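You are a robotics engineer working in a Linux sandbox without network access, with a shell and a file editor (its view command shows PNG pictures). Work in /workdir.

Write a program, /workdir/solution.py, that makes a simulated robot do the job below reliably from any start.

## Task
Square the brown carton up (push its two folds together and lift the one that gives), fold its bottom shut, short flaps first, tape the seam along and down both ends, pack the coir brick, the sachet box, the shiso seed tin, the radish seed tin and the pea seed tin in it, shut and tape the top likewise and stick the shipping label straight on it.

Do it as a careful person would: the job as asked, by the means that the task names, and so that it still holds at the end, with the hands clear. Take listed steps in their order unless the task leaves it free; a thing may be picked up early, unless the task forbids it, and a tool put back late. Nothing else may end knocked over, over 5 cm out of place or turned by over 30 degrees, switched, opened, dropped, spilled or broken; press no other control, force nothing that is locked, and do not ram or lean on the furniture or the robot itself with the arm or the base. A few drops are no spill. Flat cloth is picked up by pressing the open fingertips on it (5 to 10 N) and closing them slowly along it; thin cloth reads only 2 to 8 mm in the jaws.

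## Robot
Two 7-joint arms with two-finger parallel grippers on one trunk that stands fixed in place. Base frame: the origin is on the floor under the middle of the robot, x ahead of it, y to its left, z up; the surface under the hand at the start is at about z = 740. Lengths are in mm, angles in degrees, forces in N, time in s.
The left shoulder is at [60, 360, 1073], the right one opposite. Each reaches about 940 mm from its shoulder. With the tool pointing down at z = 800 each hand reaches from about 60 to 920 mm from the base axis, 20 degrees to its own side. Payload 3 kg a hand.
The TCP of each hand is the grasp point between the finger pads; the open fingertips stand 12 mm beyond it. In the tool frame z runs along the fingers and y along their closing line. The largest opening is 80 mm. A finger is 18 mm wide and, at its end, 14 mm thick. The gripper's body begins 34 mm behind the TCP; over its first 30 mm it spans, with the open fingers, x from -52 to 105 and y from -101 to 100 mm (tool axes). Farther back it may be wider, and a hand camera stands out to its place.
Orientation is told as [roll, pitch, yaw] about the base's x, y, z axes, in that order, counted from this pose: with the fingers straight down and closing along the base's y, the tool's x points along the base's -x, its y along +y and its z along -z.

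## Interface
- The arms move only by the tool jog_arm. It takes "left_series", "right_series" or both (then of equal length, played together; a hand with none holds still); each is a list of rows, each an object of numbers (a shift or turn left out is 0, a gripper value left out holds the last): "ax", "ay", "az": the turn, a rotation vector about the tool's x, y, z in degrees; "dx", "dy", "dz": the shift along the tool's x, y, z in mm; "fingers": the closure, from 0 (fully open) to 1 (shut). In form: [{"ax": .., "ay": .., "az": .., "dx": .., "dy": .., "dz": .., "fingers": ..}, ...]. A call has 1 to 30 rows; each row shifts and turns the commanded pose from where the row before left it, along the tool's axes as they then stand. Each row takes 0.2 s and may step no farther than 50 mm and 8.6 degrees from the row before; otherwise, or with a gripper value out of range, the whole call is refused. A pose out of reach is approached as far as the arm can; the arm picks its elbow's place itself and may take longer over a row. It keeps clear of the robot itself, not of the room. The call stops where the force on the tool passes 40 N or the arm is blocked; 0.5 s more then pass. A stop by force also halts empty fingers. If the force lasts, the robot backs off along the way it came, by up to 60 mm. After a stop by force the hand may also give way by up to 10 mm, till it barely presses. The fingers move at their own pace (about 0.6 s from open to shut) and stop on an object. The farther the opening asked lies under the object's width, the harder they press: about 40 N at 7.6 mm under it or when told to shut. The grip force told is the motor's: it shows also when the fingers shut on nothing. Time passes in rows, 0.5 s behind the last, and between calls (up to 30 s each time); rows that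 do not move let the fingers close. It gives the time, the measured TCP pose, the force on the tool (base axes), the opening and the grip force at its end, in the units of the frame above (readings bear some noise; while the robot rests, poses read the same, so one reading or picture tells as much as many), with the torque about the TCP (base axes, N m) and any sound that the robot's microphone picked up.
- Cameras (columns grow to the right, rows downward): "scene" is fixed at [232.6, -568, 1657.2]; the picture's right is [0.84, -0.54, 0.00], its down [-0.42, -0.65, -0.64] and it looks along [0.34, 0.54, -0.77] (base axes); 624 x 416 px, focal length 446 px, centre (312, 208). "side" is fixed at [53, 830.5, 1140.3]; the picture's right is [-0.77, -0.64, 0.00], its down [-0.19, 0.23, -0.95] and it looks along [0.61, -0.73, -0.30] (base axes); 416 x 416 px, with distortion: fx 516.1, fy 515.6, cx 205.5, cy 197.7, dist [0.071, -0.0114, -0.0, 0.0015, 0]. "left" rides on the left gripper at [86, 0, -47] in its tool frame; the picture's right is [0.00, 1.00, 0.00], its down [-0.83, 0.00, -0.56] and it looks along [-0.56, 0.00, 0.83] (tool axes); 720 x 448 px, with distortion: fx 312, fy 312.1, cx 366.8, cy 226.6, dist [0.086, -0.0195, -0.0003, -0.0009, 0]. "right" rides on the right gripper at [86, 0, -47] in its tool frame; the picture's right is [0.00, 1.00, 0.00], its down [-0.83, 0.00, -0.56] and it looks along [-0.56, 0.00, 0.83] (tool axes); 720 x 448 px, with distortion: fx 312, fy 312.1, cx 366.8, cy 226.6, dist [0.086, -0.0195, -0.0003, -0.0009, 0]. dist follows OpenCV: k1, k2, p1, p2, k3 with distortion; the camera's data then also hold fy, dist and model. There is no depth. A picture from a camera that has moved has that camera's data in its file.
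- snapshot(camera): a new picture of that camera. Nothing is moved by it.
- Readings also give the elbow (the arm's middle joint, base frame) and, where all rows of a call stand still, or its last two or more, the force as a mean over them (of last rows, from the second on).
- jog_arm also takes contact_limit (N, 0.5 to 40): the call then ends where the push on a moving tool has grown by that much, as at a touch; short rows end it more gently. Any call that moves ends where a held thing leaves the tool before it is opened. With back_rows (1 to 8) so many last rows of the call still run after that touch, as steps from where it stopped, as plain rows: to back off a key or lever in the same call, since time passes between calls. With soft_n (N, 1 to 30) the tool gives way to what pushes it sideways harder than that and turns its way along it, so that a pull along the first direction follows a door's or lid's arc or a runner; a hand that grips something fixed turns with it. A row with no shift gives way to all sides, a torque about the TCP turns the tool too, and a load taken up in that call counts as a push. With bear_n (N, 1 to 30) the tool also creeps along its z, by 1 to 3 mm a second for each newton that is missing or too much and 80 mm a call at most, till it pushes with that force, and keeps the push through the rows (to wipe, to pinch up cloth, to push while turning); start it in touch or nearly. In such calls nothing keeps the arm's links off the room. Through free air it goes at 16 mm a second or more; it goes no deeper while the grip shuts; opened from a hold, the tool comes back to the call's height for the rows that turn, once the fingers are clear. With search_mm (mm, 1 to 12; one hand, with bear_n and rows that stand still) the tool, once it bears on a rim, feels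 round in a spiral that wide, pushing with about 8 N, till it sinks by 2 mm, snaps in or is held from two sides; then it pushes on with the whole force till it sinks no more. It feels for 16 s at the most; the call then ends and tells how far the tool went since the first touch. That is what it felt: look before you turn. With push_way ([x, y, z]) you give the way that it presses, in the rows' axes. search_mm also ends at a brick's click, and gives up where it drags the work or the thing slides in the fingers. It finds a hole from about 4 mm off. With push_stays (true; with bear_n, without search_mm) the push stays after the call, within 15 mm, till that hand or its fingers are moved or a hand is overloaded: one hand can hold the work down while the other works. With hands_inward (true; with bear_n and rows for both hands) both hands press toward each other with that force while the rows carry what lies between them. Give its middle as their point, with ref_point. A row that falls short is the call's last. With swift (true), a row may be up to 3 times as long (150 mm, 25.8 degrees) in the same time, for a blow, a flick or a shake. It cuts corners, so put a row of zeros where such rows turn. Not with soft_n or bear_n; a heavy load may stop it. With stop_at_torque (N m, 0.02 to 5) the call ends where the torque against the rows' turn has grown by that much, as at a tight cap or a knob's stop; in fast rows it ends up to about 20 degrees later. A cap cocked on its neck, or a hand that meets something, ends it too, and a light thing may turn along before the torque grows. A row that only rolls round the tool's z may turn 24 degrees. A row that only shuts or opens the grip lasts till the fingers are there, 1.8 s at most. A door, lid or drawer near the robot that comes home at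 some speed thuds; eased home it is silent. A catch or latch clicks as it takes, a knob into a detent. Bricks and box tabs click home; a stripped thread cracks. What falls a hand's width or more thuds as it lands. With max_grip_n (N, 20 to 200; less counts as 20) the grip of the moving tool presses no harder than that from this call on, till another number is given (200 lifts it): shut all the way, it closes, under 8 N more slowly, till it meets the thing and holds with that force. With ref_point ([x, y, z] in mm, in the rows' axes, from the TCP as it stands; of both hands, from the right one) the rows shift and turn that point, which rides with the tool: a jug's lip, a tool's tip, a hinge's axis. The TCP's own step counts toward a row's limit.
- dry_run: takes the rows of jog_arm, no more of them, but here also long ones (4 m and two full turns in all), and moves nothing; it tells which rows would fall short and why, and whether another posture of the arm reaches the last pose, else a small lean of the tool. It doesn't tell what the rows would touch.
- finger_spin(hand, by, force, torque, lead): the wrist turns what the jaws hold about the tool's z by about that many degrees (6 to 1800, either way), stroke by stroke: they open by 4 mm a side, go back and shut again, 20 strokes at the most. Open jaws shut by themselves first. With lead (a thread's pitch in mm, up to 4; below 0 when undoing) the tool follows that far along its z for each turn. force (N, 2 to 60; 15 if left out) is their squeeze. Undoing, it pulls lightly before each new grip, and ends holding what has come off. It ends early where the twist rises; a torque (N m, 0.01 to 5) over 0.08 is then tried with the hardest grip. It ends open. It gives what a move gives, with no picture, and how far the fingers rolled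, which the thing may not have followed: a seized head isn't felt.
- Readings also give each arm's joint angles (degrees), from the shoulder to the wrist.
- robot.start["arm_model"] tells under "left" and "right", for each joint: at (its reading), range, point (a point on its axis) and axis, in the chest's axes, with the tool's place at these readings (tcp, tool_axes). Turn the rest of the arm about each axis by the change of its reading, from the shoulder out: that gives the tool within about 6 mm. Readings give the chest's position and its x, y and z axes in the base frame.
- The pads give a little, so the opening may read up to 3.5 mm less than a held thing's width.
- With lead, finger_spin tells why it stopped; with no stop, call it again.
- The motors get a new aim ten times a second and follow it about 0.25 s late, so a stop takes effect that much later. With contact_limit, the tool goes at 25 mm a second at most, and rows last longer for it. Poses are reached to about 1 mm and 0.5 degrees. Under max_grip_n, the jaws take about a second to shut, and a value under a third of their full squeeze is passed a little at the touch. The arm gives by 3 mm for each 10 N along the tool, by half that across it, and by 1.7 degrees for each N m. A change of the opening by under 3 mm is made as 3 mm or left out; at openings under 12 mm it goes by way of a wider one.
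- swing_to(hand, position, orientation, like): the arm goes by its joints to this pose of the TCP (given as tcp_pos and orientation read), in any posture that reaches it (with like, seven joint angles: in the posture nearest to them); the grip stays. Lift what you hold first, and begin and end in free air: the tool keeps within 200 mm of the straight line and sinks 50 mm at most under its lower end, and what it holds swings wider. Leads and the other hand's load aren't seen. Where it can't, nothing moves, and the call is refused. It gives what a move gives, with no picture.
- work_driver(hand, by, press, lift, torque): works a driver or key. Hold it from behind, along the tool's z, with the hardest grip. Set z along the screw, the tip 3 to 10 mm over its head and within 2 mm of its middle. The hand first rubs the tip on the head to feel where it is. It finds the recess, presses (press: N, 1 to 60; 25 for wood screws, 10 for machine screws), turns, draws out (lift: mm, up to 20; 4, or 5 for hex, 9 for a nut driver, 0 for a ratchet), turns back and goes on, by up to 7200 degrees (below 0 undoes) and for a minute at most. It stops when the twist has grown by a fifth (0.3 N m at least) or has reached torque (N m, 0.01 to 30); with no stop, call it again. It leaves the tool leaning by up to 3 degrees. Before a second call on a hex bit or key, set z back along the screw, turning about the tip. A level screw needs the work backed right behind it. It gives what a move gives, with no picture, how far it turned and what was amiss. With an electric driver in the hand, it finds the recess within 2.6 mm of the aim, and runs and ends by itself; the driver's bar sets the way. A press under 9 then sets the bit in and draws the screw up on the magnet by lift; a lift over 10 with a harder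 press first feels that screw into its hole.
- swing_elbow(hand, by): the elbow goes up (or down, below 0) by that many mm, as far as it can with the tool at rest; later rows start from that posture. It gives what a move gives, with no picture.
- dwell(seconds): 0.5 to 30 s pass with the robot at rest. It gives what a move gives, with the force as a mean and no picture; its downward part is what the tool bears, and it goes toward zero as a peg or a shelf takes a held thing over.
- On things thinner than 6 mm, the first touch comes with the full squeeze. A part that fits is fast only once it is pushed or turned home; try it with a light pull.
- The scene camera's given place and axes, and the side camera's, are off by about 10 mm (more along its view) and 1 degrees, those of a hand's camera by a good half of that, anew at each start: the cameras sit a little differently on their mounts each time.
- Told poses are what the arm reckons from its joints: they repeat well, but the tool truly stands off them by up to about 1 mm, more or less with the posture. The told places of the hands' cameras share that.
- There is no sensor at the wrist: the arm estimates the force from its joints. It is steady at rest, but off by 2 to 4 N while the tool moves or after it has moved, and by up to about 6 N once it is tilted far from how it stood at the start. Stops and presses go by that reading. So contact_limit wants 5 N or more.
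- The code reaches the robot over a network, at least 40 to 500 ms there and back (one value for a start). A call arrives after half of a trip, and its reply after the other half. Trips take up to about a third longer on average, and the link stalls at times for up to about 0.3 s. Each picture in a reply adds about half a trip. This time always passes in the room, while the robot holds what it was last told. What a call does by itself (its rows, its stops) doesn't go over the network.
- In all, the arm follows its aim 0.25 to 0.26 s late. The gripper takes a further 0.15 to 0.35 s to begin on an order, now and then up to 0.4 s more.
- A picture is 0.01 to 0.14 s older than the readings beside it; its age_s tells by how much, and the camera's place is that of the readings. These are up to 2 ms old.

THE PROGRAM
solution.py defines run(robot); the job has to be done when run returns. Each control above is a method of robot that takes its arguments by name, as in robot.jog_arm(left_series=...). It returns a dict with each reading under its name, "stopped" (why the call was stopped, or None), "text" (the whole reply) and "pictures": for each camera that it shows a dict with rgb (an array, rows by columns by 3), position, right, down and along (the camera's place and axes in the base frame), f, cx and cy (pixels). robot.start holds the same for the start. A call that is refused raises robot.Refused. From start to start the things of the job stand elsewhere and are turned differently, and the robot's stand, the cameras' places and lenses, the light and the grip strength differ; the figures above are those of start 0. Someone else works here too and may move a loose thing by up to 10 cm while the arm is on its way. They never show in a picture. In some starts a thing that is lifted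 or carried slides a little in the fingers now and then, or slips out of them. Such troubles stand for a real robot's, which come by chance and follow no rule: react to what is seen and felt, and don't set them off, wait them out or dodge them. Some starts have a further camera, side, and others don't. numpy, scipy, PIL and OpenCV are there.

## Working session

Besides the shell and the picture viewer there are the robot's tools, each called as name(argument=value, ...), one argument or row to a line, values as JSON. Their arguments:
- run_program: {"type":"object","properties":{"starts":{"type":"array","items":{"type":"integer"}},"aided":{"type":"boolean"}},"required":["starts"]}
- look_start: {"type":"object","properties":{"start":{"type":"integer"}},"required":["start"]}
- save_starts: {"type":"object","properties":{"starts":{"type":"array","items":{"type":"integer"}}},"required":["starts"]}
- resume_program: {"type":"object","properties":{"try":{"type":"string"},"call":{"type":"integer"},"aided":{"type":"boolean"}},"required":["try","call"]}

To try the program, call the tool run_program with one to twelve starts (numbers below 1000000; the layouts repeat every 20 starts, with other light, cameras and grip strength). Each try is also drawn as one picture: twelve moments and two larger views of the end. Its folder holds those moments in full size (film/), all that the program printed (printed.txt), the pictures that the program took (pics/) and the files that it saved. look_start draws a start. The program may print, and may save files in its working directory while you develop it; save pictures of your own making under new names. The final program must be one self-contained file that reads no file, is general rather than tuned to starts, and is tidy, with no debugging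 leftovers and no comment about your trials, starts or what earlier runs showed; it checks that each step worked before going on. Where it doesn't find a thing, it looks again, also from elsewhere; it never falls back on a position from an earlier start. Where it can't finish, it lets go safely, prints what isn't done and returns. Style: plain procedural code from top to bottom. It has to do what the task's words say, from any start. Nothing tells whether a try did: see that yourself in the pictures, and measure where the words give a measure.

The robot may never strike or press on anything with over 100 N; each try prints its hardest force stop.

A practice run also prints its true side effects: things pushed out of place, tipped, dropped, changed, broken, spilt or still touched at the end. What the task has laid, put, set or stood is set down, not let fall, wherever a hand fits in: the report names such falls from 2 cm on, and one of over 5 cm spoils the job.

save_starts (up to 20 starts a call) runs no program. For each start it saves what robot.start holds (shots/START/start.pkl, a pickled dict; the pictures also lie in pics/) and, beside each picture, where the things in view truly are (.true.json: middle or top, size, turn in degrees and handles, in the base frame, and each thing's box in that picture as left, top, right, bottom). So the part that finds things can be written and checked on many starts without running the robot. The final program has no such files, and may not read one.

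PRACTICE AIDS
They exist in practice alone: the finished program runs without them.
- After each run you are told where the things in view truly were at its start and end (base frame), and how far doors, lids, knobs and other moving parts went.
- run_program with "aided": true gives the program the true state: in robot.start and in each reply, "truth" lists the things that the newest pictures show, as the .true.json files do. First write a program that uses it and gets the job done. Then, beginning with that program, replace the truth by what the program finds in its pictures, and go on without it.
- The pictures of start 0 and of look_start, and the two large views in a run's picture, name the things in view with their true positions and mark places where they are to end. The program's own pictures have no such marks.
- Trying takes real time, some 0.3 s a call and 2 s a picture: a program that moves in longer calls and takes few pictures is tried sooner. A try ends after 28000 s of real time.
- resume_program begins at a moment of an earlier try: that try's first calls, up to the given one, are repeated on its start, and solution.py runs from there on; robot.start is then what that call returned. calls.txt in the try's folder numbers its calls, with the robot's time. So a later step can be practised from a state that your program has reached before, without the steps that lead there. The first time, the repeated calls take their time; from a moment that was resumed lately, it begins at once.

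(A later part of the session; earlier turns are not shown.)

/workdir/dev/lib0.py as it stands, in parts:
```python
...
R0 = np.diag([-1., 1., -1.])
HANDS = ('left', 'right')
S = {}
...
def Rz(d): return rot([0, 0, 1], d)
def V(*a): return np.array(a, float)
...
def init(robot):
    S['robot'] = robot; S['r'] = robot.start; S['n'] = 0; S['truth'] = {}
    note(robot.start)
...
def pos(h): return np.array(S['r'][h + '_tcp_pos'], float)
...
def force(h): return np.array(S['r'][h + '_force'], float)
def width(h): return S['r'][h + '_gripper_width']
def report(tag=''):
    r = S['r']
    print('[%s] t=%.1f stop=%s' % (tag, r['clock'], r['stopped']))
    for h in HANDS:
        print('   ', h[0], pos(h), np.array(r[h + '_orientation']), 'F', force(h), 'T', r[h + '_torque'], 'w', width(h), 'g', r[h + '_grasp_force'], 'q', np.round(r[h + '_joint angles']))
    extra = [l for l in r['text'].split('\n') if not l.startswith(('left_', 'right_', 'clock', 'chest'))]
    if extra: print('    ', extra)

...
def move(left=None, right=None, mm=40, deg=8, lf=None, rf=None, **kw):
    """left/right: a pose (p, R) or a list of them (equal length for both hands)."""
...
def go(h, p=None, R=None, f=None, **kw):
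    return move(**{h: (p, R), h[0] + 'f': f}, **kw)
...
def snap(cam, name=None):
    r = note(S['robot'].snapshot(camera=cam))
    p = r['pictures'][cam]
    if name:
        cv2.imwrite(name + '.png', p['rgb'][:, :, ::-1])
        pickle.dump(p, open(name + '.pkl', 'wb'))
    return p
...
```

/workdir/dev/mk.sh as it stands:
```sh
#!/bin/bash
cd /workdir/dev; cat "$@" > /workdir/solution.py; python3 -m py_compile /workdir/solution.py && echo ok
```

run_program(
  starts=[16],
  aided=true,
)

```text
start 16: the program ran to its end; ended at 14 s after 11 calls; force stops 0; side effects: none; picture: runs/002_start16/film.png
truly, at the start (base frame, mm): brown carton middle [560.0, 105.0, 742.0], turned -90.0 degrees; coir brick middle [514.0, 429.0, 763.0], turned 44.0 degrees; brown carton inside top [515.0, 105.0, 818.0], turned -90.0 degrees; sachet box middle [606.0, 323.0, 761.0], turned 37.0 degrees; shiso seed tin middle [691.0, 368.0, 766.0], turned 33.0 degrees; radish seed tin middle [631.0, 438.0, 766.0], turned 43.0 degrees; pea seed tin middle [571.0, 507.0, 766.0], turned 53.0 degrees; shipping label middle [622.0, -400.0, 815.0], turned -90.0 degrees; brown carton back bottom flap middle [471.0, -45.0, 751.0], turned to 0.0 degrees (shut 90.0, open 0.0); brown carton right bottom flap middle [475.0, -80.0, 744.0], turned to -0.0 degrees (shut 90.0, open 0.0); brown carton back wall middle [560.0, -45.0, 751.0], turned to 178.0 degrees (shut 90.0, open 0.0); brown carton right wall middle [560.0, -80.0, 744.0], turned to 2.0 degrees (shut 90.0, open 0.0); picking board middle [595.0, 406.0, 743.0], turned 41.0 degrees; brown carton back top flap middle [649.0, -45.0, 751.0], turned to 0.0 degrees (shut 90.0, open 0.0); brown carton right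 top flap middle [645.0, -80.0, 744.0], turned to -0.0 degrees (shut 90.0, open 0.0); brown carton front bottom flap middle [471.0, 105.0, 742.0], turned to 0.0 degrees (shut 90.0, open 0.0)
truly, at the end (base frame, mm): brown carton middle [560.0, 105.0, 742.0], turned -90.0 degrees; coir brick middle [514.0, 429.0, 763.0], turned 44.0 degrees; brown carton inside top [515.0, 105.0, 818.0], turned -90.0 degrees; sachet box middle [606.0, 323.0, 761.0], turned 37.0 degrees; shiso seed tin middle [691.0, 368.0, 766.0], turned 33.0 degrees; radish seed tin middle [631.0, 438.0, 766.0], turned 43.0 degrees; pea seed tin middle [571.0, 507.0, 766.0], turned 53.0 degrees; shipping label middle [622.0, -400.0, 815.0], turned -90.0 degrees; label feeder middle [655.0, -400.0, 777.0], turned -90.0 degrees; red tape gun middle [605.0, -250.0, 769.0], turned 10.0 degrees; picking board middle [595.0, 406.0, 743.0], turned 41.0 degrees; brown carton right wall middle [560.0, -80.0, 744.0], turned to 2.0 degrees (shut 90.0, open 0.0); brown carton right top flap middle [645.0, -80.0, 744.0], turned to -0.0 degrees (shut 90.0, open 0.0); brown carton right bottom flap middle [475.0, -80.0, 744.0], turned to -0.0 degrees (shut 90.0, open 0.0); brown carton left bottom flap middle [475.0, 140.0, 748.0], turned to 0.0 degrees (shut 90.0, open 0.0); carton leaflet middle [885.0, -190.0, 873.0], turned -90.0 degrees
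truly, parts that move: brown carton back bottom flap turns from 90 (shut) to 0 (open) degrees: 0 at the start, 0 to 0 on the way, 0 at the end; brown carton right bottom flap turns from 90 (shut) to 0 (open) degrees: -0 at the start, -0 to -0 on the way, -0 at the end; brown carton back wall turns from 90 (shut) to 0 (open) degrees: 178 at the start, 178 to 178 on the way, 178 at the end; brown carton right wall turns from 90 (shut) to 0 (open) degrees: 2 at the start, 2 to 2 on the way, 2 at the end; brown carton back top flap turns from 90 (shut) to 0 (open) degrees: 0 at the start, 0 to 0 on the way, 0 at the end; brown carton right top flap turns from 90 (shut) to 0 (open) degrees: -0 at the start, -0 to -0 on the way, -0 at the end; brown carton front bottom flap turns from 90 (shut) to 0 (open) degrees: 0 at the start, 0 to 0 on the way, 0 at the end; brown carton left bottom flap turns from 90 (shut) to 0 (open) degrees: 0 at the start, 0 to 0 on the way, 0 at the end
asp_force: 0.1
left_joint angles: [-10.6, -14.1, 1.7, 146.1, 0.5, 48.0, -9.3]
left_elbow: [63.0, 358.0, 1400.0]
right_tcp_pos: [697.8, -171.5, 1010.9]
right_orientation: [0.0, -29.0, 0.0]
right_force: [0.6, 0.2, 0.2]
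right_torque: [0.05, 0.19, -0.08]
right_gripper_width: 79.9
right_grasp_force: 0.1
right_joint angles: [21.0, 14.2, -4.9, 119.1, -20.2, 20.0, 34.0]
right_elbow: [209.0, -310.1, 1359.1]
right joints allow a turn about the tool's z of: [140.0, -260.0]
chest position: [0.1, -0.2, 1073.0]
chest axes: [[1.0, 0.0, 0.0], [0.0, 1.0, 0.0001], [0.0, -0.0001, 1.0]]
dict_keys(['stopped', 'text', 'clock', 'left_tcp_pos', 'left_orientation', 'left_force', 'left_torque', 'left_gripper_width', 'left_grasp_force', 'left_joint angles', 'left_elbow', 'right_tcp_pos', 'right_orientation', 'right_force', 'right_torque', 'right_gripper_width', 'right_grasp_force', 'right_joint angles', 'right_elbow', "right joints allow a turn about the tool's z of", 'chest position', 'chest axes', 'truth', 'pictures']) dict_keys([])
[leaflet] t=2.1 stop=None
    l [486.8 426.7 997.4] [ 0.1 -0.1  0. ] F [ 0.3 -0.2 -0.3] T [0.07, 0.03, 0.02] w 79.9 g 0.1 q [-11. -14.   2. 146.   0.  48.  -9.]
    r [ 697.8 -171.5 1010.9] [  0. -29.   0.] F [0.6 0.2 0.2] T [0.05, 0.19, -0.08] w 79.9 g 0.1 q [ 21.  14.  -5. 119. -20.  20.  34.]
     ["right joints allow a turn about the tool's z of: [140.0, -260.0]"]
[gun] t=5.2 stop=None
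    l [486.6 426.8 997.3] [0.1 0.  0. ] F [ 0.7 -0.2 -0.4] T [0.03, 0.08, -0.08] w 79.9 g 0.1 q [-11. -14.   2. 146.   0.  48.  -9.]
    r [ 582.8 -239.3  955.2] [ 0.2 21.   0. ] F [ 0.5 -1.7 -1. ] T [0.27, 0.16, -0.04] w 79.9 g 0.0 q [ 11.  17.   1. 111.   4.  73.  10.]
     ["right joints allow a turn about the tool's z of: [110.0, -260.0]"]
[gun] t=7.3 stop=None
    l [486.7 426.7 997.4] [ 0.1 -0.1  0. ] F [ 0.6 -0.2  0. ] T [0.15, 0.03, -0.03] w 79.9 g 0.1 q [-11. -14.   2. 146.   0.  48.  -9.]
    r [ 704.4 -219.9  854.7] [-0.3 12.8  0. ] F [ 0.  -1.5  0.3] T [0.16, -0.12, 0.03] w 79.9 g 0.1 q [11. 41.  0. 88.  2. 63. 10.]
     ["right joints allow a turn about the tool's z of: [120.0, -240.0]"]
[label] t=12.1 stop=None
    l [486.7 426.7 997.2] [0.1 0.  0. ] F [ 0.9 -0.1  0. ] T [0.19, 0.13, 0.15] w 79.9 g 0.1 q [-11. -14.   2. 146.   0.  48.  -9.]
    r [ 566.4 -398.3  915.8] [ -0.1 -17.    0. ] F [-0.2  0.1  0.5] T [0.14, 0.06, -0.06] w 79.9 g 0.0 q [  1.   4.  -5. 147.   6.  12.  -9.]
     ["right joints allow a turn about the tool's z of: [130.0, -200.0]"]
```

```bash
cd /workdir; ls -R runs/002_start16 | head -60; cat runs/002_start16/calls.txt; head -c 1500 runs/002_start16/printed.txt; ls
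```

```text
runs/002_start16:
calls.txt
film
film.png
gun1.pkl
gun1.png
gun2.pkl
gun2.png
label1.pkl
label1.png
leaf1.pkl
leaf1.png
pics
printed.txt
scene.pkl
scene.png
side.pkl
side.png
solution.py

runs/002_start16/film:
00_0s.png
01_0s.png
02_5s.png
03_5s.png
04_5s.png
05_12s.png
06_12s.png
07_13s.png
08_13s.png
09_13s.png
10_14s.png
11_14s.png

runs/002_start16/pics:
000_left.json
000_left.png
000_right.json
000_right.png
000_scene.json
000_scene.png
000_side.json
000_side.png
002_right.json
002_right.png
005_right.json
005_right.png
007_right.json
007_right.png
011_right.json
011_right.png
012_scene.json
012_scene.png
013_side.json
013_side.png
1 2.1 s jog_arm
2 2.5 s snapshot
3 5.2 s jog_arm
4 5.5 s snapshot
5 7.3 s jog_arm
6 7.7 s snapshot
7 9.4 s jog_arm
8 12.1 s jog_arm
9 12.4 s snapshot
10 13.0 s snapshot
11 13.6 s snapshot
['Refused', 'start']
[{'name': 'brown carton', 'centre': [560.0, 105.0, 742.0], 'size': [220.0, 101.0, 4.0], 'yaw': -90.0, 'tilt': 0, 'foot_top_z': [740.0, 743.0]}, {'name': 'coir brick', 'centre': [514.0, 429.0, 763.0], 'size': [52.0, 100.0, 34.0], 'yaw': 44.0, 'tilt': 0, 'foot_top_z': [746.0, 780.0]}, {'name': 'brown carton inside', 'top': [515.0, 105.0, 818.0], 'size': [208.0, 138.0], 'yaw': -90.0}, {'name': 'sachet box', 'centre': [606.0, 323.0, 761.0], 'size': [48.0, 85.0, 30.0], 'yaw': 37.0, 'tilt': 0, 'foot_top_z': [746.0, 776.0]}, {'name': 'shiso seed tin', 'centre': [691.0, 368.0, 766.0], 'size': [54.0, 54.0, 40.0], 'yaw': 33.0, 'tilt': 0, 'foot_top_z': [746.0, 786.0]}, {'name': 'radish seed tin', 'centre': [631.0, 438.0, 766.0], 'size': [54.0, 54.0, 40.0], 'yaw': 43.0, 'tilt': 0, 'foot_top_z': [746.0, 786.0]}, {'name': 'pea seed tin', 'centre': [571.0, 507.0, 766.0], 'size': [54.0, 54.0, 40.0], 'yaw': 53.0, 'tilt': 0, 'foot_top_z':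 [746.0, 786.0]}, {'name': 'shipping label', 'centre': [622.0, -400.0, 815.0], 'size': [76.0, 100.0, 0.0], 'yaw': -90.0, 'tilt': 0, 'foot_top_z': [814.0, 816.0]}, {'name': 'brown carton back bottom flap', 'centre': [471.0, -45.0, 751.0], 'handles': [[441.0, -80.0, 751.0]], 'moves': 'turns', 'axis': [0.0, -1.0, 0.0], 'pivot': [509.0, -45.0, 751.0], 'now': 0.0, 'shut_open': [90.0, 0.0]}, {'name': 'brown carton right bottom flap', 'centre': [475.0, -80.0, 744.0], 'handles': [[445.0, -56.0, 744.0]], 'moves': 'turns', 'axis': [0.0, 1.0, -0.03],__pycache__
dev
pics
runs
shots
solution.py
start0
```

View /workdir/runs/002_start16/film.png

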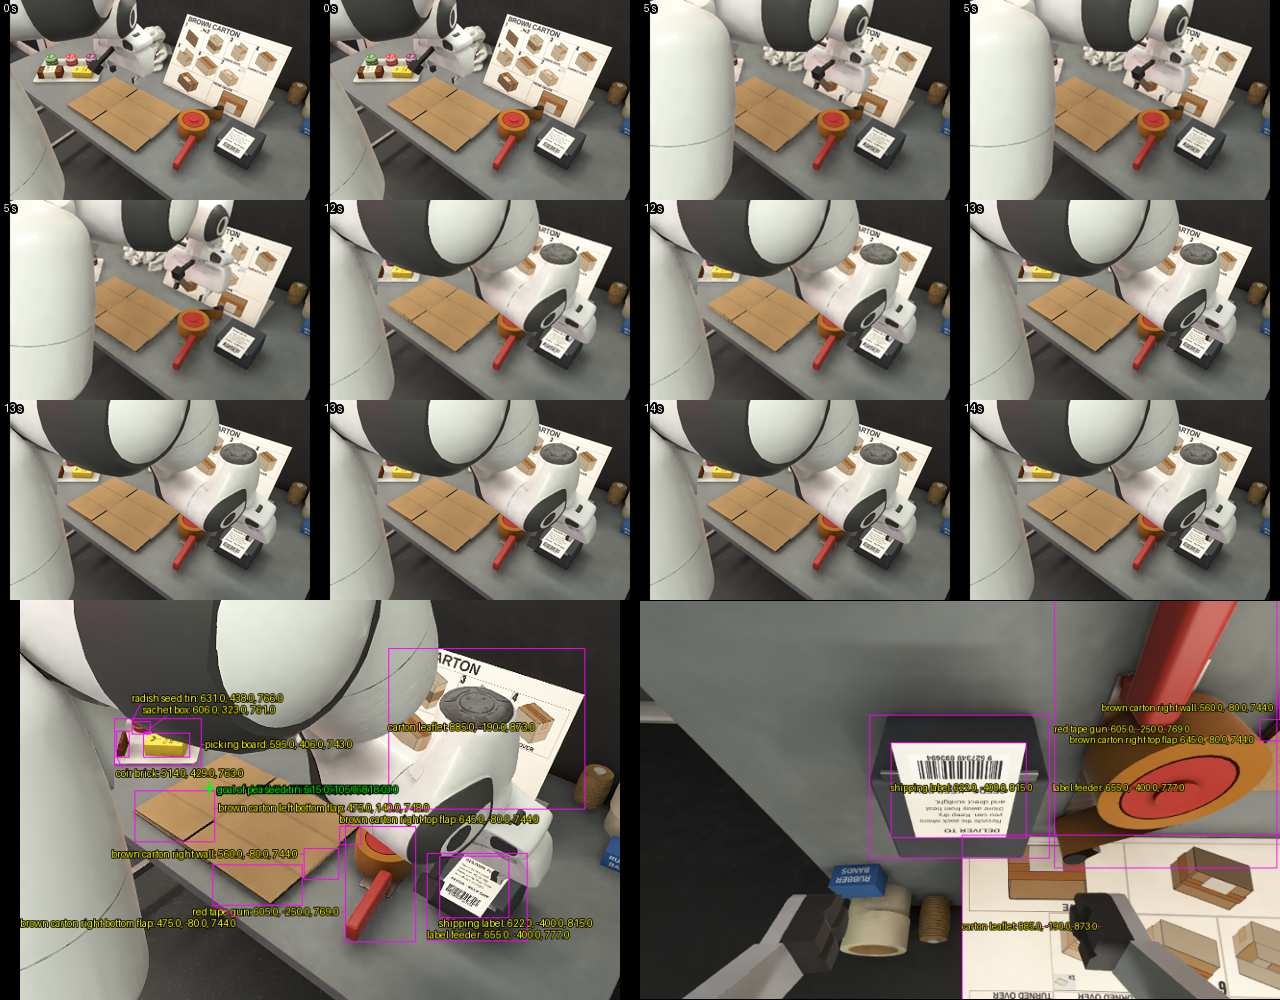

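```bash
cd /workdir/dev; cat > mont.py <<'EOF'
#!/usr/bin/env python3
import sys,cv2,numpy as np,glob,os
# usage: mont.py cols scale [r] files...
cols=int(sys.argv[1]); sc=float(sys.argv[2]); fs=sys.argv[3:]
rot=False
if fs[0]=='r': rot=True; fs=fs[1:]
ims=[]
for f in fs:
    im=cv2.imread(f)
    if im is None: print('missing',f); continue
    if rot and im.shape[1]==720: im=im[::-1,::-1].copy()
    im=cv2.resize(im,None,fx=sc,fy=sc,interpolation=cv2.INTER_CUBIC if sc>1 else cv2.INTER_AREA)
    cv2.putText(im,os.path.basename(f)[:-4],(4,14),0,0.5,(0,255,255),1)
    ims.append(im)
H=max(i.shape[0] for i in ims); W=max(i.shape[1] for i in ims)
ims=[cv2.copyMakeBorder(i,0,H-i.shape[0],0,W-i.shape[1],0) for i in ims]
while len(ims)%cols: ims.append(np.zeros_like(ims[0]))
cv2.imwrite('/tmp/m.png',np.vstack([np.hstack(ims[i:i+cols]) for i in range(0,len(ims),cols)]))
EOF
chmod +x mont.py; R=../runs/002_start16; ./mont.py 2 1.3 r $R/leaf1.png $R/gun1.png $R/gun2.png $R/label1.png
```

```text
(no output)
```

View /tmp/m.png

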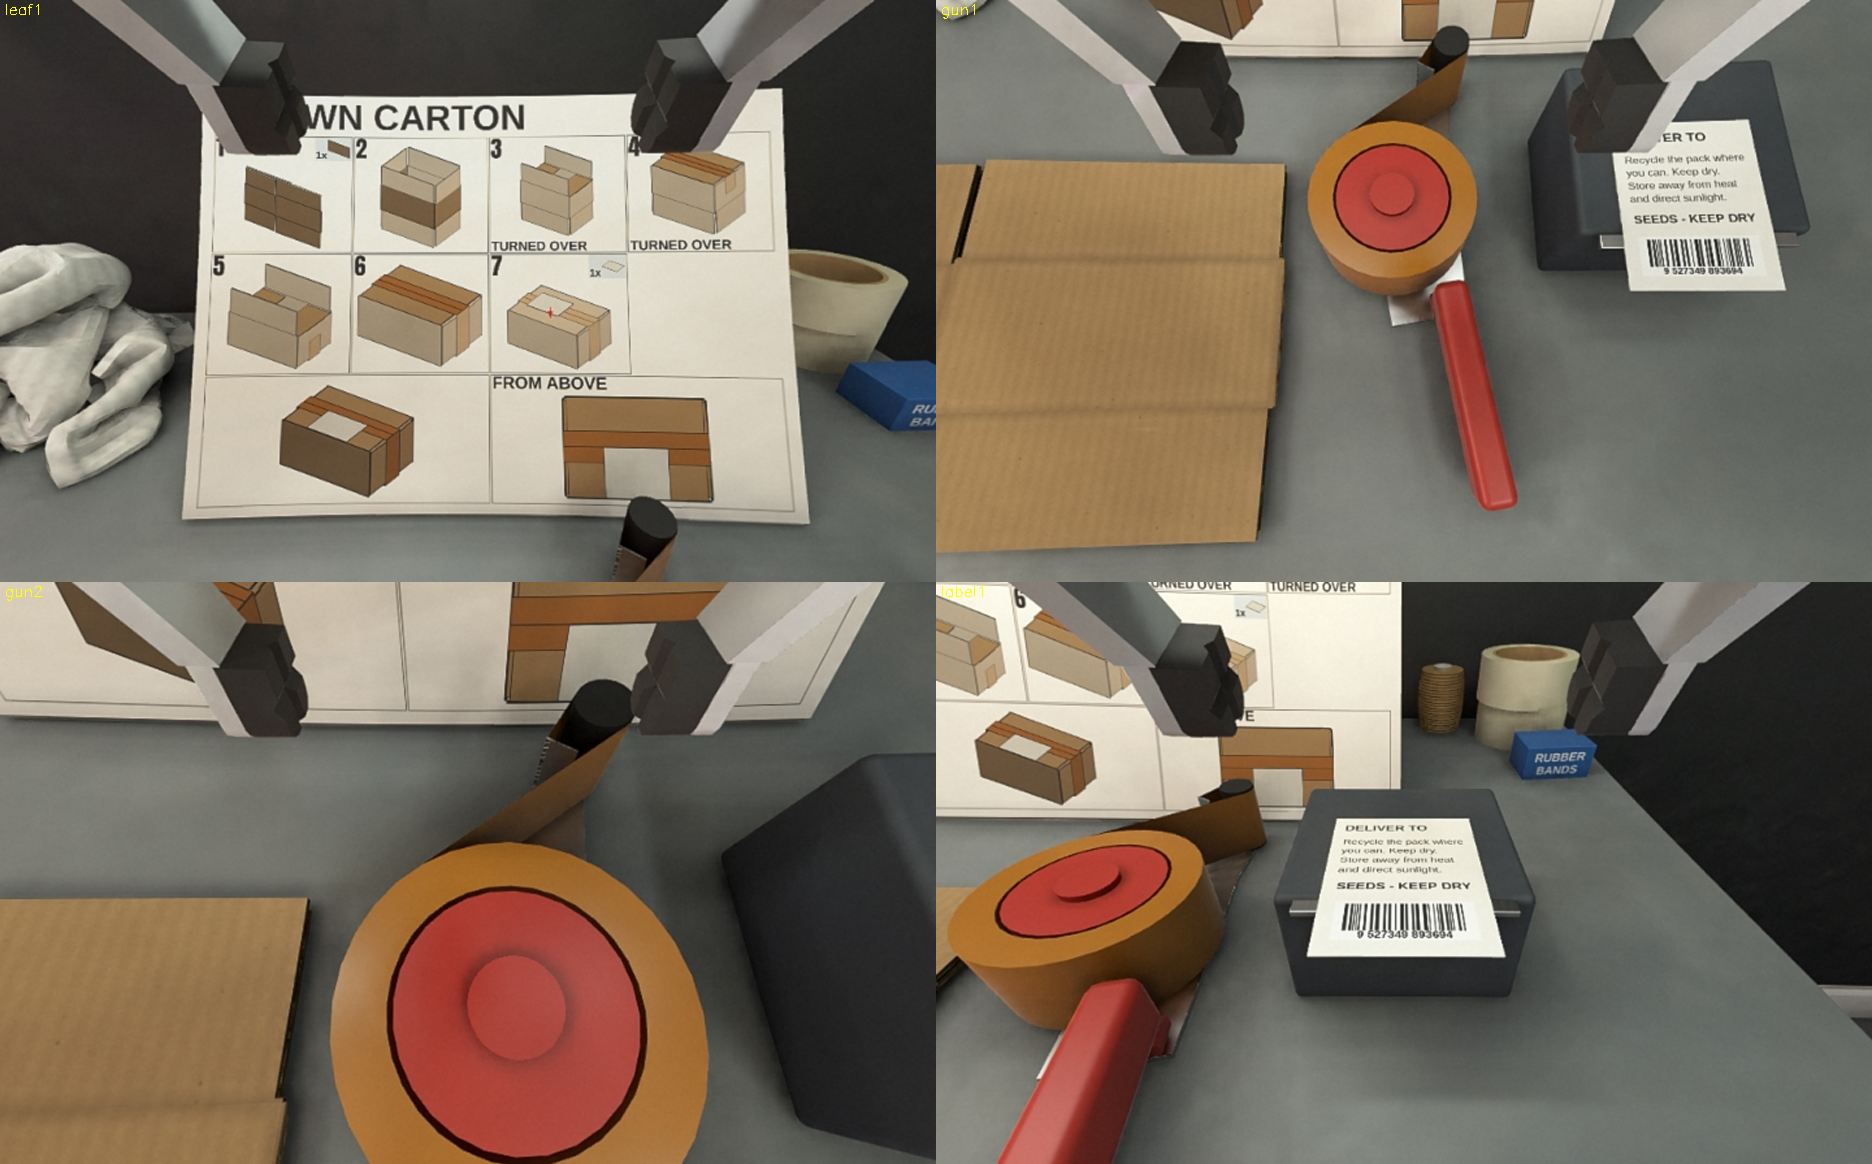

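```bash
cd /workdir/dev; cat > top.py <<'EOF'
import numpy as np,cv2,pickle
def project(p,P):
    d=P-p['position']; x=d@p['right']; y=d@p['down']; z=d@p['along']
    z=np.where(z>1,z,np.nan); x=x/z; y=y/z
    if p.get('dist') is not None:
        k1,k2,p1,p2,k3=p['dist']; r=x*x+y*y; r=np.where(r<3,r,np.nan); s=1+k1*r+k2*r*r+k3*r**3
        x,y=x*s+2*p1*x*y+p2*(r+2*x*x), y*s+p1*(r+2*y*y)+2*p2*x*y
    return np.stack([x*p['f']+p['cx'],y*p.get('fy',p['f'])+p['cy']],-1)
def topview(p,z,x0,x1,y0,y1,res):
    X,Y=np.meshgrid(np.arange(x1,x0,-res),np.arange(y1,y0,-res),indexing='ij')
    uv=np.nan_to_num(project(p,np.stack([X,Y,X*0+z],-1)),nan=-9).astype(np.float32)
    return cv2.remap(p['rgb'],uv[...,0],uv[...,1],cv2.INTER_LINEAR)
if __name__=='__main__':
    ims=[]
    for i in range(20):
        s=pickle.load(open(f'../shots/{i}/start.pkl','rb'))
        im=topview(s['pictures']['scene'],745,150,1000,-700,700,3)[:,:,::-1].copy()
        for x in range(200,1000,100): cv2.line(im,(0,int((1000-x)/3)),(8,int((1000-x)/3)),(0,255,255)); cv2.putText(im,str(x),(10,int((1000-x)/3)+4),0,.3,(0,255,255))
        for y in range(-600,700,200): cv2.putText(im,str(y),(int((700-y)/3)-8,280),0,.3,(0,255,255))
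        cv2.putText(im,str(i),(420,20),0,.7,(0,255,0),2)
        ims.append(im)
    cv2.imwrite('/tmp/m.png',np.vstack([np.hstack(ims[i:i+4]) for i in range(0,20,4)]))
EOF
python3 top.py
```

```text
(no output)
```

View /tmp/m.png

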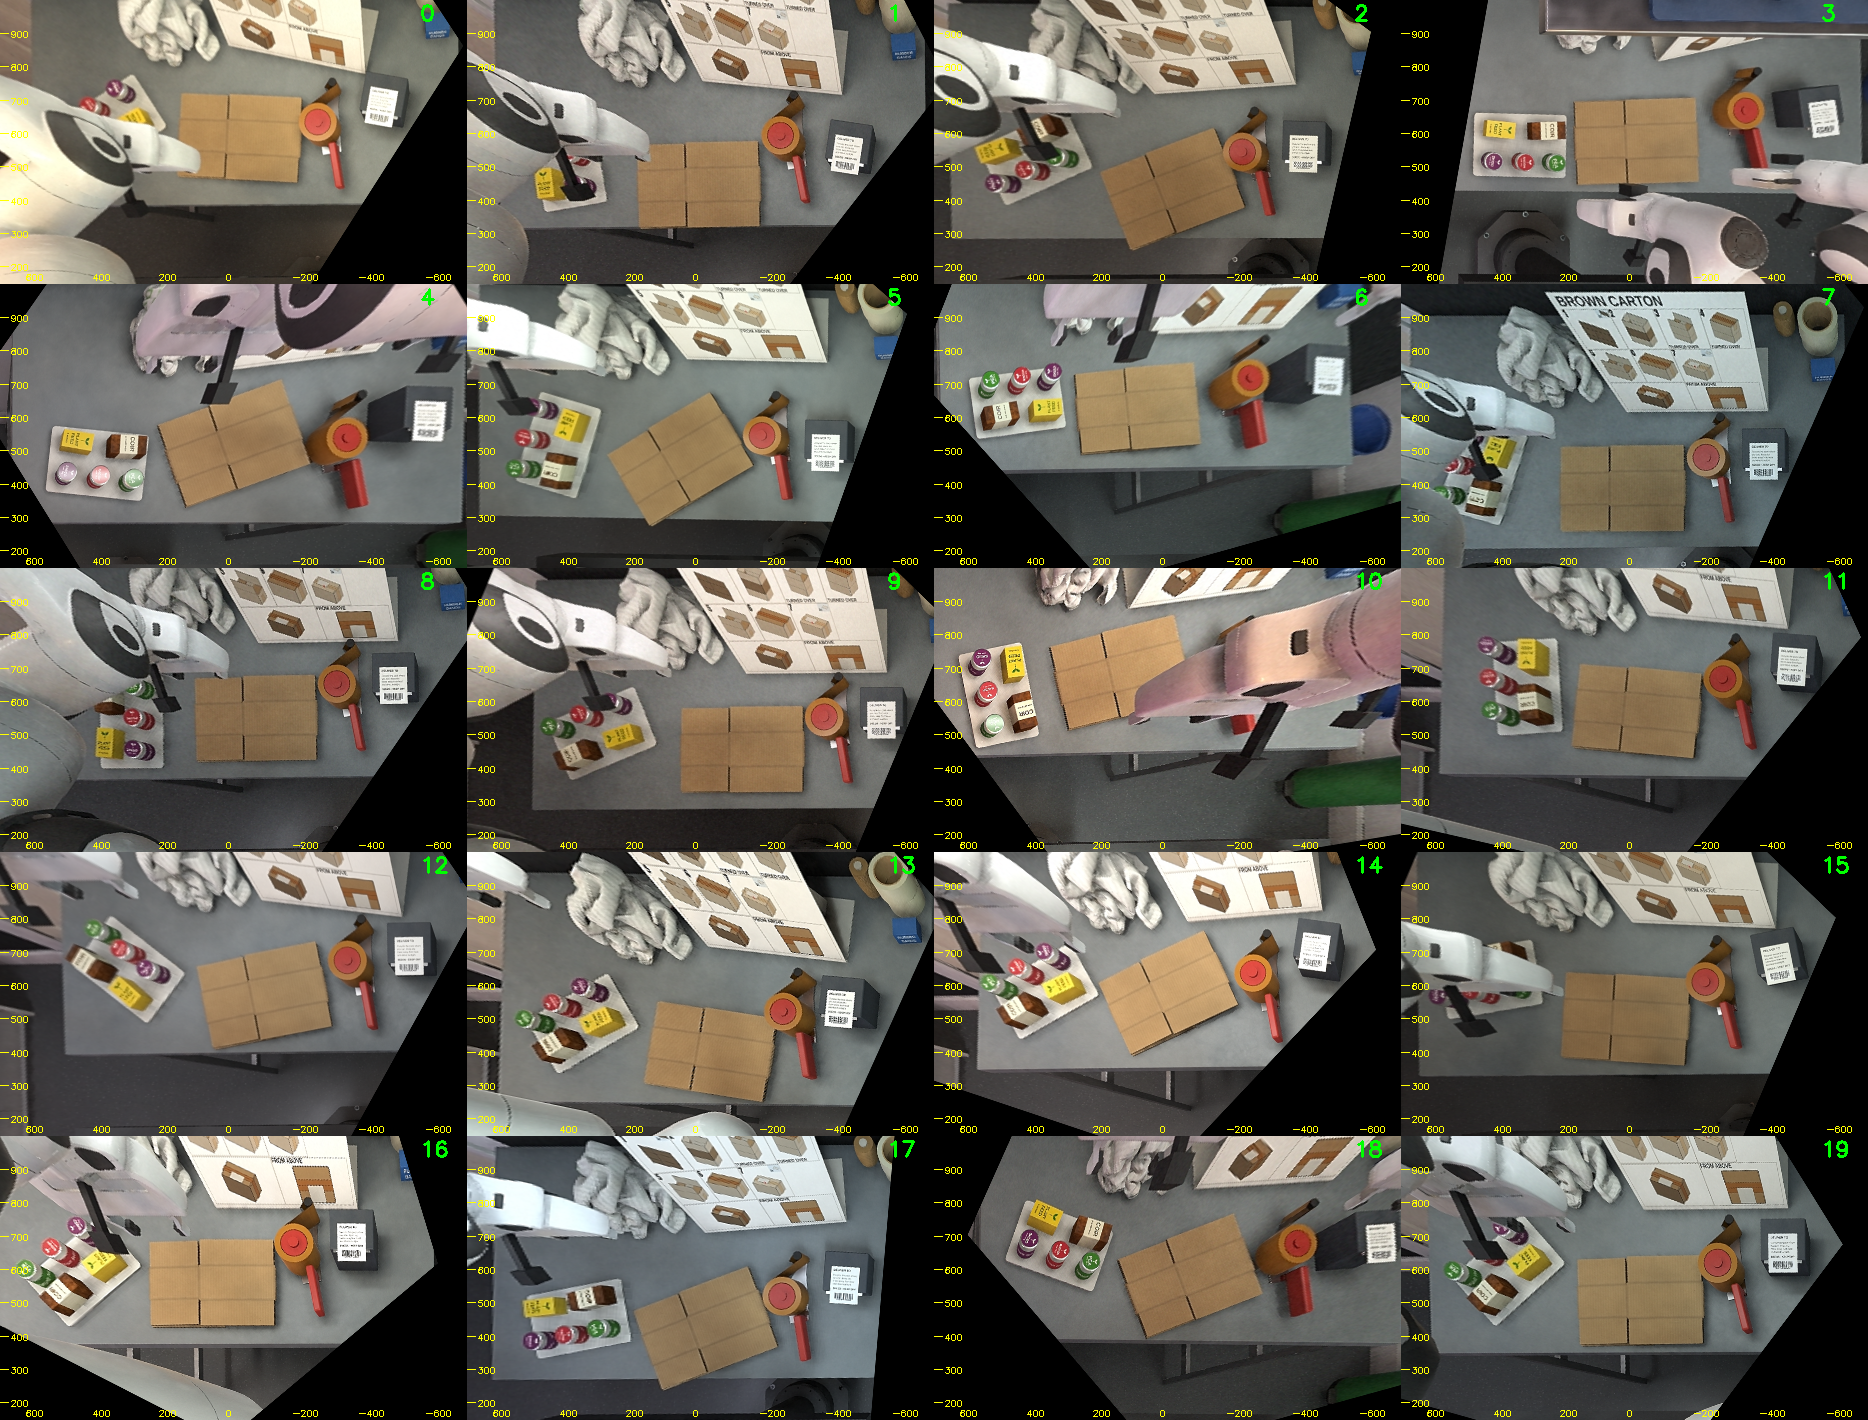

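```bash
cd /workdir/dev; cat >> lib0.py <<'EOF'

def truth(tag='', cam=None, name=None):
    if cam: snap(cam, name)
    out = []
    for t in S['r'].get('truth', []):
        n = t['name']
        if 'now' in t: out.append('%s=%.0f' % (n.replace('brown carton ', ''), t['now']))
        elif n in ('brown carton', 'red tape gun', 'shipping label') or 'tape' in n: out.append('%s %s yaw %s tilt %s' % (n, t.get('centre'), t.get('yaw'), t.get('tilt')))
    print('  TRUTH', tag, '; '.join(out))
def brief(tag='', hands=HANDS):
    r = S['r']
    print('[%s] t=%.1f %s' % (tag, r['clock'], r['stopped'] or ''), ' | '.join('%s %s %s F%s T%s w%.1f g%.0f' % (h[0], pos(h), np.array(r[h + '_orientation']), force(h), np.round(np.array(r[h + '_torque']), 2).tolist(), width(h), r[h + '_grasp_force']) for h in hands))
    extra = [l for l in r['text'].split('\n') if not l.startswith(('left_', 'right_', 'clock', 'chest', 'left joints', 'right joints'))]
    if extra: print('    ', extra)
EOF
cat > e2.py <<'EOF'
def run(robot):
    init(robot)
    c = S['truth']['brown carton']
    C = Rz(c['yaw'] + 90); o = V(c['centre'][0], c['centre'][1], 740)
    W = lambda x, y, z: o + C @ V(x, y, z)
    RL = C @ Rz(-90) @ R0; RR = C @ Rz(-90) @ R0
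    move(left=(W(0, 126, 150), RL), right=(W(0, -274, 150), RR), lf=0.4, rf=0.4); report('above')
    move(left=(W(0, 126, 15), RL), right=(W(0, -274, 15), RR), mm=25); brief('down')
    truth('down', 'scene', 'a0')
    move(left=(W(0, 120, 15), RL), right=(W(0, -270, 15), RR), mm=3); brief('in')
    last = 2
    for th in (8, 15, 30, 45, 58):
        pts = [(W(0, -110 - 150 * np.cos(np.radians(a)) - 9, 150 * np.sin(np.radians(a)) + 9), RR) for a in np.linspace(last, th, 5)[1:]]
        last = th
        move(right=pts, mm=6); brief('th %d' % th)
        truth('', 'scene', 'a%d' % th)
    snap('side', 'side1'); snap('right', 'r1'); snap('left', 'l1')
    go('right', pos('right') + C @ V(0, -40, 0), mm=10); brief('back'); truth('', 'scene', 'b1')
    robot.dwell(seconds=10); truth('', 'scene', 'b2')
EOF
./mk.sh lib0.py e2.py
```

```text
ok
```

run_program(
  starts=[12],
  aided=true,
)

```text
start 12: the program ran to its end; ended at 29 s after 21 calls; force stops 0; side effects: none; picture: runs/003_start12/film.png
truly, at the start (base frame, mm): brown carton middle [537.0, -24.0, 742.0], turned -80.0 degrees; coir brick middle [643.0, 392.0, 763.0], turned -36.0 degrees; brown carton inside top [493.0, -31.0, 818.0], turned -80.0 degrees; sachet box middle [555.0, 283.0, 761.0], turned -43.0 degrees; shiso seed tin middle [615.0, 207.0, 766.0], turned -47.0 degrees; radish seed tin middle [673.0, 279.0, 766.0], turned -37.0 degrees; pea seed tin middle [730.0, 351.0, 766.0], turned -27.0 degrees; shipping label middle [622.0, -550.0, 815.0], turned -90.0 degrees; picking board middle [635.0, 309.0, 743.0], turned -39.0 degrees; brown carton back wall middle [563.0, -171.0, 751.0], turned to 178.0 degrees (shut 90.0, open 0.0); brown carton back top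 flap middle [650.0, -156.0, 751.0], turned to 0.0 degrees (shut 90.0, open 0.0); brown carton right wall middle [569.0, -206.0, 744.0], turned to 2.0 degrees (shut 90.0, open 0.0); brown carton front top flap middle [624.0, -8.0, 742.0], turned to 0.0 degrees (shut 90.0, open 0.0); brown carton back bottom flap middle [475.0, -186.0, 751.0], turned to 0.0 degrees (shut 90.0, open 0.0); brown carton left wall middle [531.0, 11.0, 748.0], turned to 2.0 degrees (shut 90.0, open 0.0); brown carton left top flap middle [614.0, 26.0, 748.0], turned to 0.0 degrees (shut 90.0, open 0.0)
truly, at the end (base frame, mm): brown carton middle [537.0, -24.0, 742.0], turned -80.0 degrees; brown carton inside top [493.0, -31.0, 818.0], turned -80.0 degrees; pea seed tin middle [730.0, 351.0, 766.0], turned -27.0 degrees; shipping label middle [622.0, -550.0, 815.0], turned -90.0 degrees; brown carton left wall middle [531.0, 11.0, 748.0], turned to 2.0 degrees (shut 90.0, open 0.0); brown carton left bottom flap middle [447.0, -4.0, 748.0], turned to 0.0 degrees (shut 90.0, open 0.0); brown carton left top flap middle [614.0, 26.0, 748.0], turned to 0.0 degrees (shut 90.0, open 0.0); brown carton right wall middle [569.0, -206.0, 744.0], turned to 2.0 degrees (shut 90.0, open 0.0); brown carton front bottom flap middle [449.0, -39.0, 742.0], turned to 0.0 degrees (shut 90.0, open 0.0); brown carton front top flap middle [624.0, -8.0, 742.0], turned to 0.0 degrees (shut 90.0, open 0.0); brown carton back wall middle [563.0, -171.0, 751.0], turned to 178.0 degrees (shut 90.0, open 0.0); red tape gun middle [591.0, -386.0, 769.0], turned 9.0 degrees; brown carton right bottom flap middle [485.0, -220.0, 744.0], turned to -0.0 degrees (shut 90.0, open 0.0); brown carton back top flap middle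 [650.0, -156.0, 751.0], turned to 0.0 degrees (shut 90.0, open 0.0); brown carton back bottom flap middle [475.0, -186.0, 751.0], turned to 0.0 degrees (shut 90.0, open 0.0); picking board middle [635.0, 309.0, 743.0], turned -39.0 degrees
truly, parts that move: brown carton back wall turns from 90 (shut) to 0 (open) degrees: 178 at the start, 178 to 178 on the way, 178 at the end; brown carton back top flap turns from 90 (shut) to 0 (open) degrees: 0 at the start, 0 to 0 on the way, 0 at the end; brown carton right wall turns from 90 (shut) to 0 (open) degrees: 2 at the start, 2 to 2 on the way, 2 at the end; brown carton front top flap turns from 90 (shut) to 0 (open) degrees: 0 at the start, 0 to 0 on the way, 0 at the end; brown carton back bottom flap turns from 90 (shut) to 0 (open) degrees: 0 at the start, 0 to 0 on the way, 0 at the end; brown carton left wall turns from 90 (shut) to 0 (open) degrees: 2 at the start, 2 to 2 on the way, 2 at the end; brown carton left top flap turns from 90 (shut) to 0 (open) degrees: 0 at the start, 0 to 0 on the way, 0 at the end; brown carton left bottom flap turns from 90 (shut) to 0 (open) degrees: 0 at the start, 0 to 0 on the way, 0 at the end
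15.0] yaw -90.0 tilt 0; left wall=2; right wall=2; red tape gun [591.0, -386.0, 769.0] yaw 9.0 tilt 0; left bottom flap=0; left top flap=0; back wall=178; right bottom flap=-0; front bottom flap=0
[th 30] t=11.0  l [516.2  94.3 755.8] [  0.2   0.  -80.1] F[-0.7 -3.1 -0.8] T[0.15, -0.14, -0.02] w48.0 g0 | r [ 580.1 -269.2  823.9] [ -0.3  -0.1 -79.9] F[-0.1  0.1 -0.7] T[0.06, 0.03, -0.12] w48.0 g0
  TRUTH  brown carton [537.0, -24.0, 742.0] yaw -80.0 tilt 0; shipping label [622.0, -550.0, 815.0] yaw -90.0 tilt 0; left wall=2; right wall=2; left bottom flap=0; left top flap=0; back wall=178; red tape gun [591.0, -386.0, 769.0] yaw 9.0 tilt 0; right bottom flap=-0; front bottom flap=0
[th 45] t=13.3  l [516.3  94.3 755.7] [  0.2   0.  -80.1] F[-0.7 -3.1 -0.8] T[0.15, -0.11, -0.01] w48.0 g0 | r [ 575.7 -245.7  854.6] [ -0.3  -0.1 -79.9] F[ 0.3 -1.1 -1.1] T[0.4, -0.09, -0.28] w48.0 g0
  TRUTH  brown carton [537.0, -24.0, 742.0] yaw -80.0 tilt 0; shipping label [622.0, -550.0, 815.0] yaw -90.0 tilt 0; left wall=2; right wall=2; left bottom flap=0; left top flap=0; back wall=178; right bottom flap=-0; front bottom flap=0; front top flap=0
[th 58] t=15.7  l [516.2  94.3 755.8] [  0.2   0.  -80.1] F[-0.9 -3.  -0.5] T[0.17, -0.15, -0.03] w48.0 g0 | r [ 572.1 -219.2  876.9] [  0.4   0.  -79.8] F[ 0.2 -0.7 -0.7] T[0.21, -0.03, -0.1] w48.0 g0
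  TRUTH  brown carton [537.0, -24.0, 742.0] yaw -80.0 tilt 0; shipping label [622.0, -550.0, 815.0] yaw -90.0 tilt 0; left wall=2; left bottom flap=0; left top flap=0; right wall=2; back wall=178; front bottom flap=0; front top flap=0; right bottom flap=-0
[back] t=17.8  l [516.2  94.3 755.8] [  0.2   0.  -80.1] F[-0.7 -3.  -0.4] T[0.15, -0.13, -0.04] w48.0 g0 | r [ 578.3 -258.5  876.7] [  0.4   0.  -79.9] F[ 0.5  1.3 -0.2] T[0.02, 0.24, 0.04] w48.0 g0
  TRUTH  brown carton [537.0, -24.0, 742.0] yaw -80.0 tilt 0; shipping label [622.0, -550.0, 815.0] yaw -90.0 tilt 0; left wall=2; left bottom flap=0; left top flap=0; right wall=2; front bottom flap=0; front top flap=0; back wall=178; red tape gun [591.0, -386.0, 769.0] yaw 9.0 tilt 0; right bottom flap=-0; back top flap=0; back bottom flap=0
  TRUTH  brown carton [537.0, -24.0, 742.0] yaw -80.0 tilt 0; shipping label [622.0, -550.0, 815.0] yaw -90.0 tilt 0; left wall=2; left bottom flap=0; left top flap=0; right wall=2; front bottom flap=0; front top flap=0; back wall=178; red tape gun [591.0, -386.0, 769.0] yaw 9.0 tilt 0; right bottom flap=-0; back top flap=0; back bottom flap=0
```

```bash
cd /workdir/dev; R=../runs/003_start12; head -20 $R/printed.txt | cut -c1-260; ./mont.py 3 1 r $R/a0.png $R/a8.png $R/a30.png $R/side1.png $R/r1.png $R/l1.png
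```

```text
[above] t=2.8 stop=None
    l [514.3 100.2 889.6] [ -0.1   0.3 -79.9] F [-0.3  0.6  0.2] T [-0.04, 0.01, -0.12] w 48.0 g 0.0 q [ 13.  13.  16. 132.  -6.  36. -46.]
    r [ 584.9 -293.5  890.8] [  0.3   0.  -80.1] F [ 0.1 -0.4 -0.4] T [0.14, 0.05, 0.02] w 48.0 g 0.0 q [ 14.  13.  -7. 132.   3.  35.  85.]
     ["left joints allow a turn about the tool's z of: [200.0, -170.0]", "right joints allow a turn about the tool's z of: [40.0, -330.0]"]
[down] t=4.6  l [516.   99.2 755.1] [  0.1   0.  -80.1] F[-0.1 -0.4 -0.9] T[-0.06, 0.0, -0.07] w48.0 g0 | r [ 583.3 -294.1  754.6] [ -0.3  -0.1 -79.9] F[-0.6  0.5 -0.1] T[0.08, -0.16, 0.15] w48.0 g0
  TRUTH down brown carton [537.0, -24.0, 742.0] yaw -80.0 tilt 0; shipping label [622.0, -550.0, 815.0] yaw -90.0 tilt 0; left wall=2; right wall=2; red tape gun [591.0, -386.0, 769.0] yaw 9.0 tilt 0; left top flap=0; left bottom flap=0; right bottom flap=-0; 
[in] t=5.7  l [516.3  94.2 755.6] [  0.2   0.  -80.1] F[ 0.4 -1.9 -1.7] T[0.06, 0.01, -0.04] w48.0 g0 | r [ 583.9 -289.9  755. ] [ -0.3  -0.1 -79.9] F[ 0.7 -0.7 -0.7] T[0.07, -0.07, -0.12] w48.0 g0
[th 8] t=7.1  l [516.2  94.3 755.8] [  0.2   0.  -80.1] F[ 0.1 -2.2 -1.6] T[0.04, -0.04, 0.03] w48.0 g0 | r [ 583.8 -287.1  770.7] [  0.1   0.3 -79.9] F[ 0.6 -1.2 -0.1] T[0.07, 0.12, -0.12] w48.0 g0
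  TRUTH  brown carton [537.0, -24.0, 742.0] yaw -80.0 tilt 0; shipping label [622.0, -550.0, 815.0] yaw -90.0 tilt 0; left wall=2; right wall=2; red tape gun [591.0, -386.0, 769.0] yaw 9.0 tilt 0; left bottom flap=0; back wall=178; left top flap=0; right botto
[th 15] t=8.6  l [516.2  94.3 755.7] [  0.2   0.  -80.1] F[ 0.7 -1.8 -1.2] T[-0.02, 0.04, 0.02] w48.0 g0 | r [ 582.5 -284.2  787.4] [  0.4   0.  -80.4] F[ 0.7 -0.5 -1.3] T[0.22, 0.05, -0.25] w48.0 g0
  TRUTH  brown carton [537.0, -24.0, 742.0] yaw -80.0 tilt 0; shipping label [622.0, -550.0, 815.0] yaw -90.0 tilt 0; left wall=2; right wall=2; red tape gun [591.0, -386.0, 769.0] yaw 9.0 tilt 0; left bottom flap=0; left top flap=0; back wall=178; right botto
[th 30] t=11.0  l [516.2  94.3 755.8] [  0.2   0.  -80.1] F[-0.7 -3.1 -0.8] T[0.15, -0.14, -0.02] w48.0 g0 | r [ 580.1 -269.2  823.9] [ -0.3  -0.1 -79.9] F[-0.1  0.1 -0.7] T[0.06, 0.03, -0.12] w48.0 g0
  TRUTH  brown carton [537.0, -24.0, 742.0] yaw -80.0 tilt 0; shipping label [622.0, -550.0, 815.0] yaw -90.0 tilt 0; left wall=2; right wall=2; left bottom flap=0; left top flap=0; back wall=178; red tape gun [591.0, -386.0, 769.0] yaw 9.0 tilt 0; right botto
[th 45] t=13.3  l [516.3  94.3 755.7] [  0.2   0.  -80.1] F[-0.7 -3.1 -0.8] T[0.15, -0.11, -0.01] w48.0 g0 | r [ 575.7 -245.7  854.6] [ -0.3  -0.1 -79.9] F[ 0.3 -1.1 -1.1] T[0.4, -0.09, -0.28] w48.0 g0
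  TRUTH  brown carton [537.0, -24.0, 742.0] yaw -80.0 tilt 0; shipping label [622.0, -550.0, 815.0] yaw -90.0 tilt 0; left wall=2; right wall=2; left bottom flap=0; left top flap=0; back wall=178; right bottom flap=-0; front bottom flap=0; front top flap=0
[th 58] t=15.7  l [516.2  94.3 755.8] [  0.2   0.  -80.1] F[-0.9 -3.  -0.5] T[0.17, -0.15, -0.03] w48.0 g0 | r [ 572.1 -219.2  876.9] [  0.4   0.  -79.8] F[ 0.2 -0.7 -0.7] T[0.21, -0.03, -0.1] w48.0 g0
  TRUTH  brown carton [537.0, -24.0, 742.0] yaw -80.0 tilt 0; shipping label [622.0, -550.0, 815.0] yaw -90.0 tilt 0; left wall=2; left bottom flap=0; left top flap=0; right wall=2; back wall=178; front bottom flap=0; front top flap=0; right bottom flap=-0
[back] t=17.8  l [516.2  94.3 755.8] [  0.2   0.  -80.1] F[-0.7 -3.  -0.4] T[0.15, -0.13, -0.04] w48.0 g0 | r [ 578.3 -258.5  876.7] [  0.4   0.  -79.9] F[ 0.5  1.3 -0.2] T[0.02, 0.24, 0.04] w48.0 g0
  TRUTH  brown carton [537.0, -24.0, 742.0] yaw -80.0 tilt 0; shipping label [622.0, -550.0, 815.0] yaw -90.0 tilt 0; left wall=2; left bottom flap=0; left top flap=0; right wall=2; front bottom flap=0; front top flap=0; back wall=178; red tape gun [591.0, -38
  TRUTH  brown carton [537.0, -24.0, 742.0] yaw -80.0 tilt 0; shipping label [622.0, -550.0, 815.0] yaw -90.0 tilt 0; left wall=2; left bottom flap=0; left top flap=0; right wall=2; front bottom flap=0; front top flap=0; back wall=178; red tape gun [591.0, -38
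```

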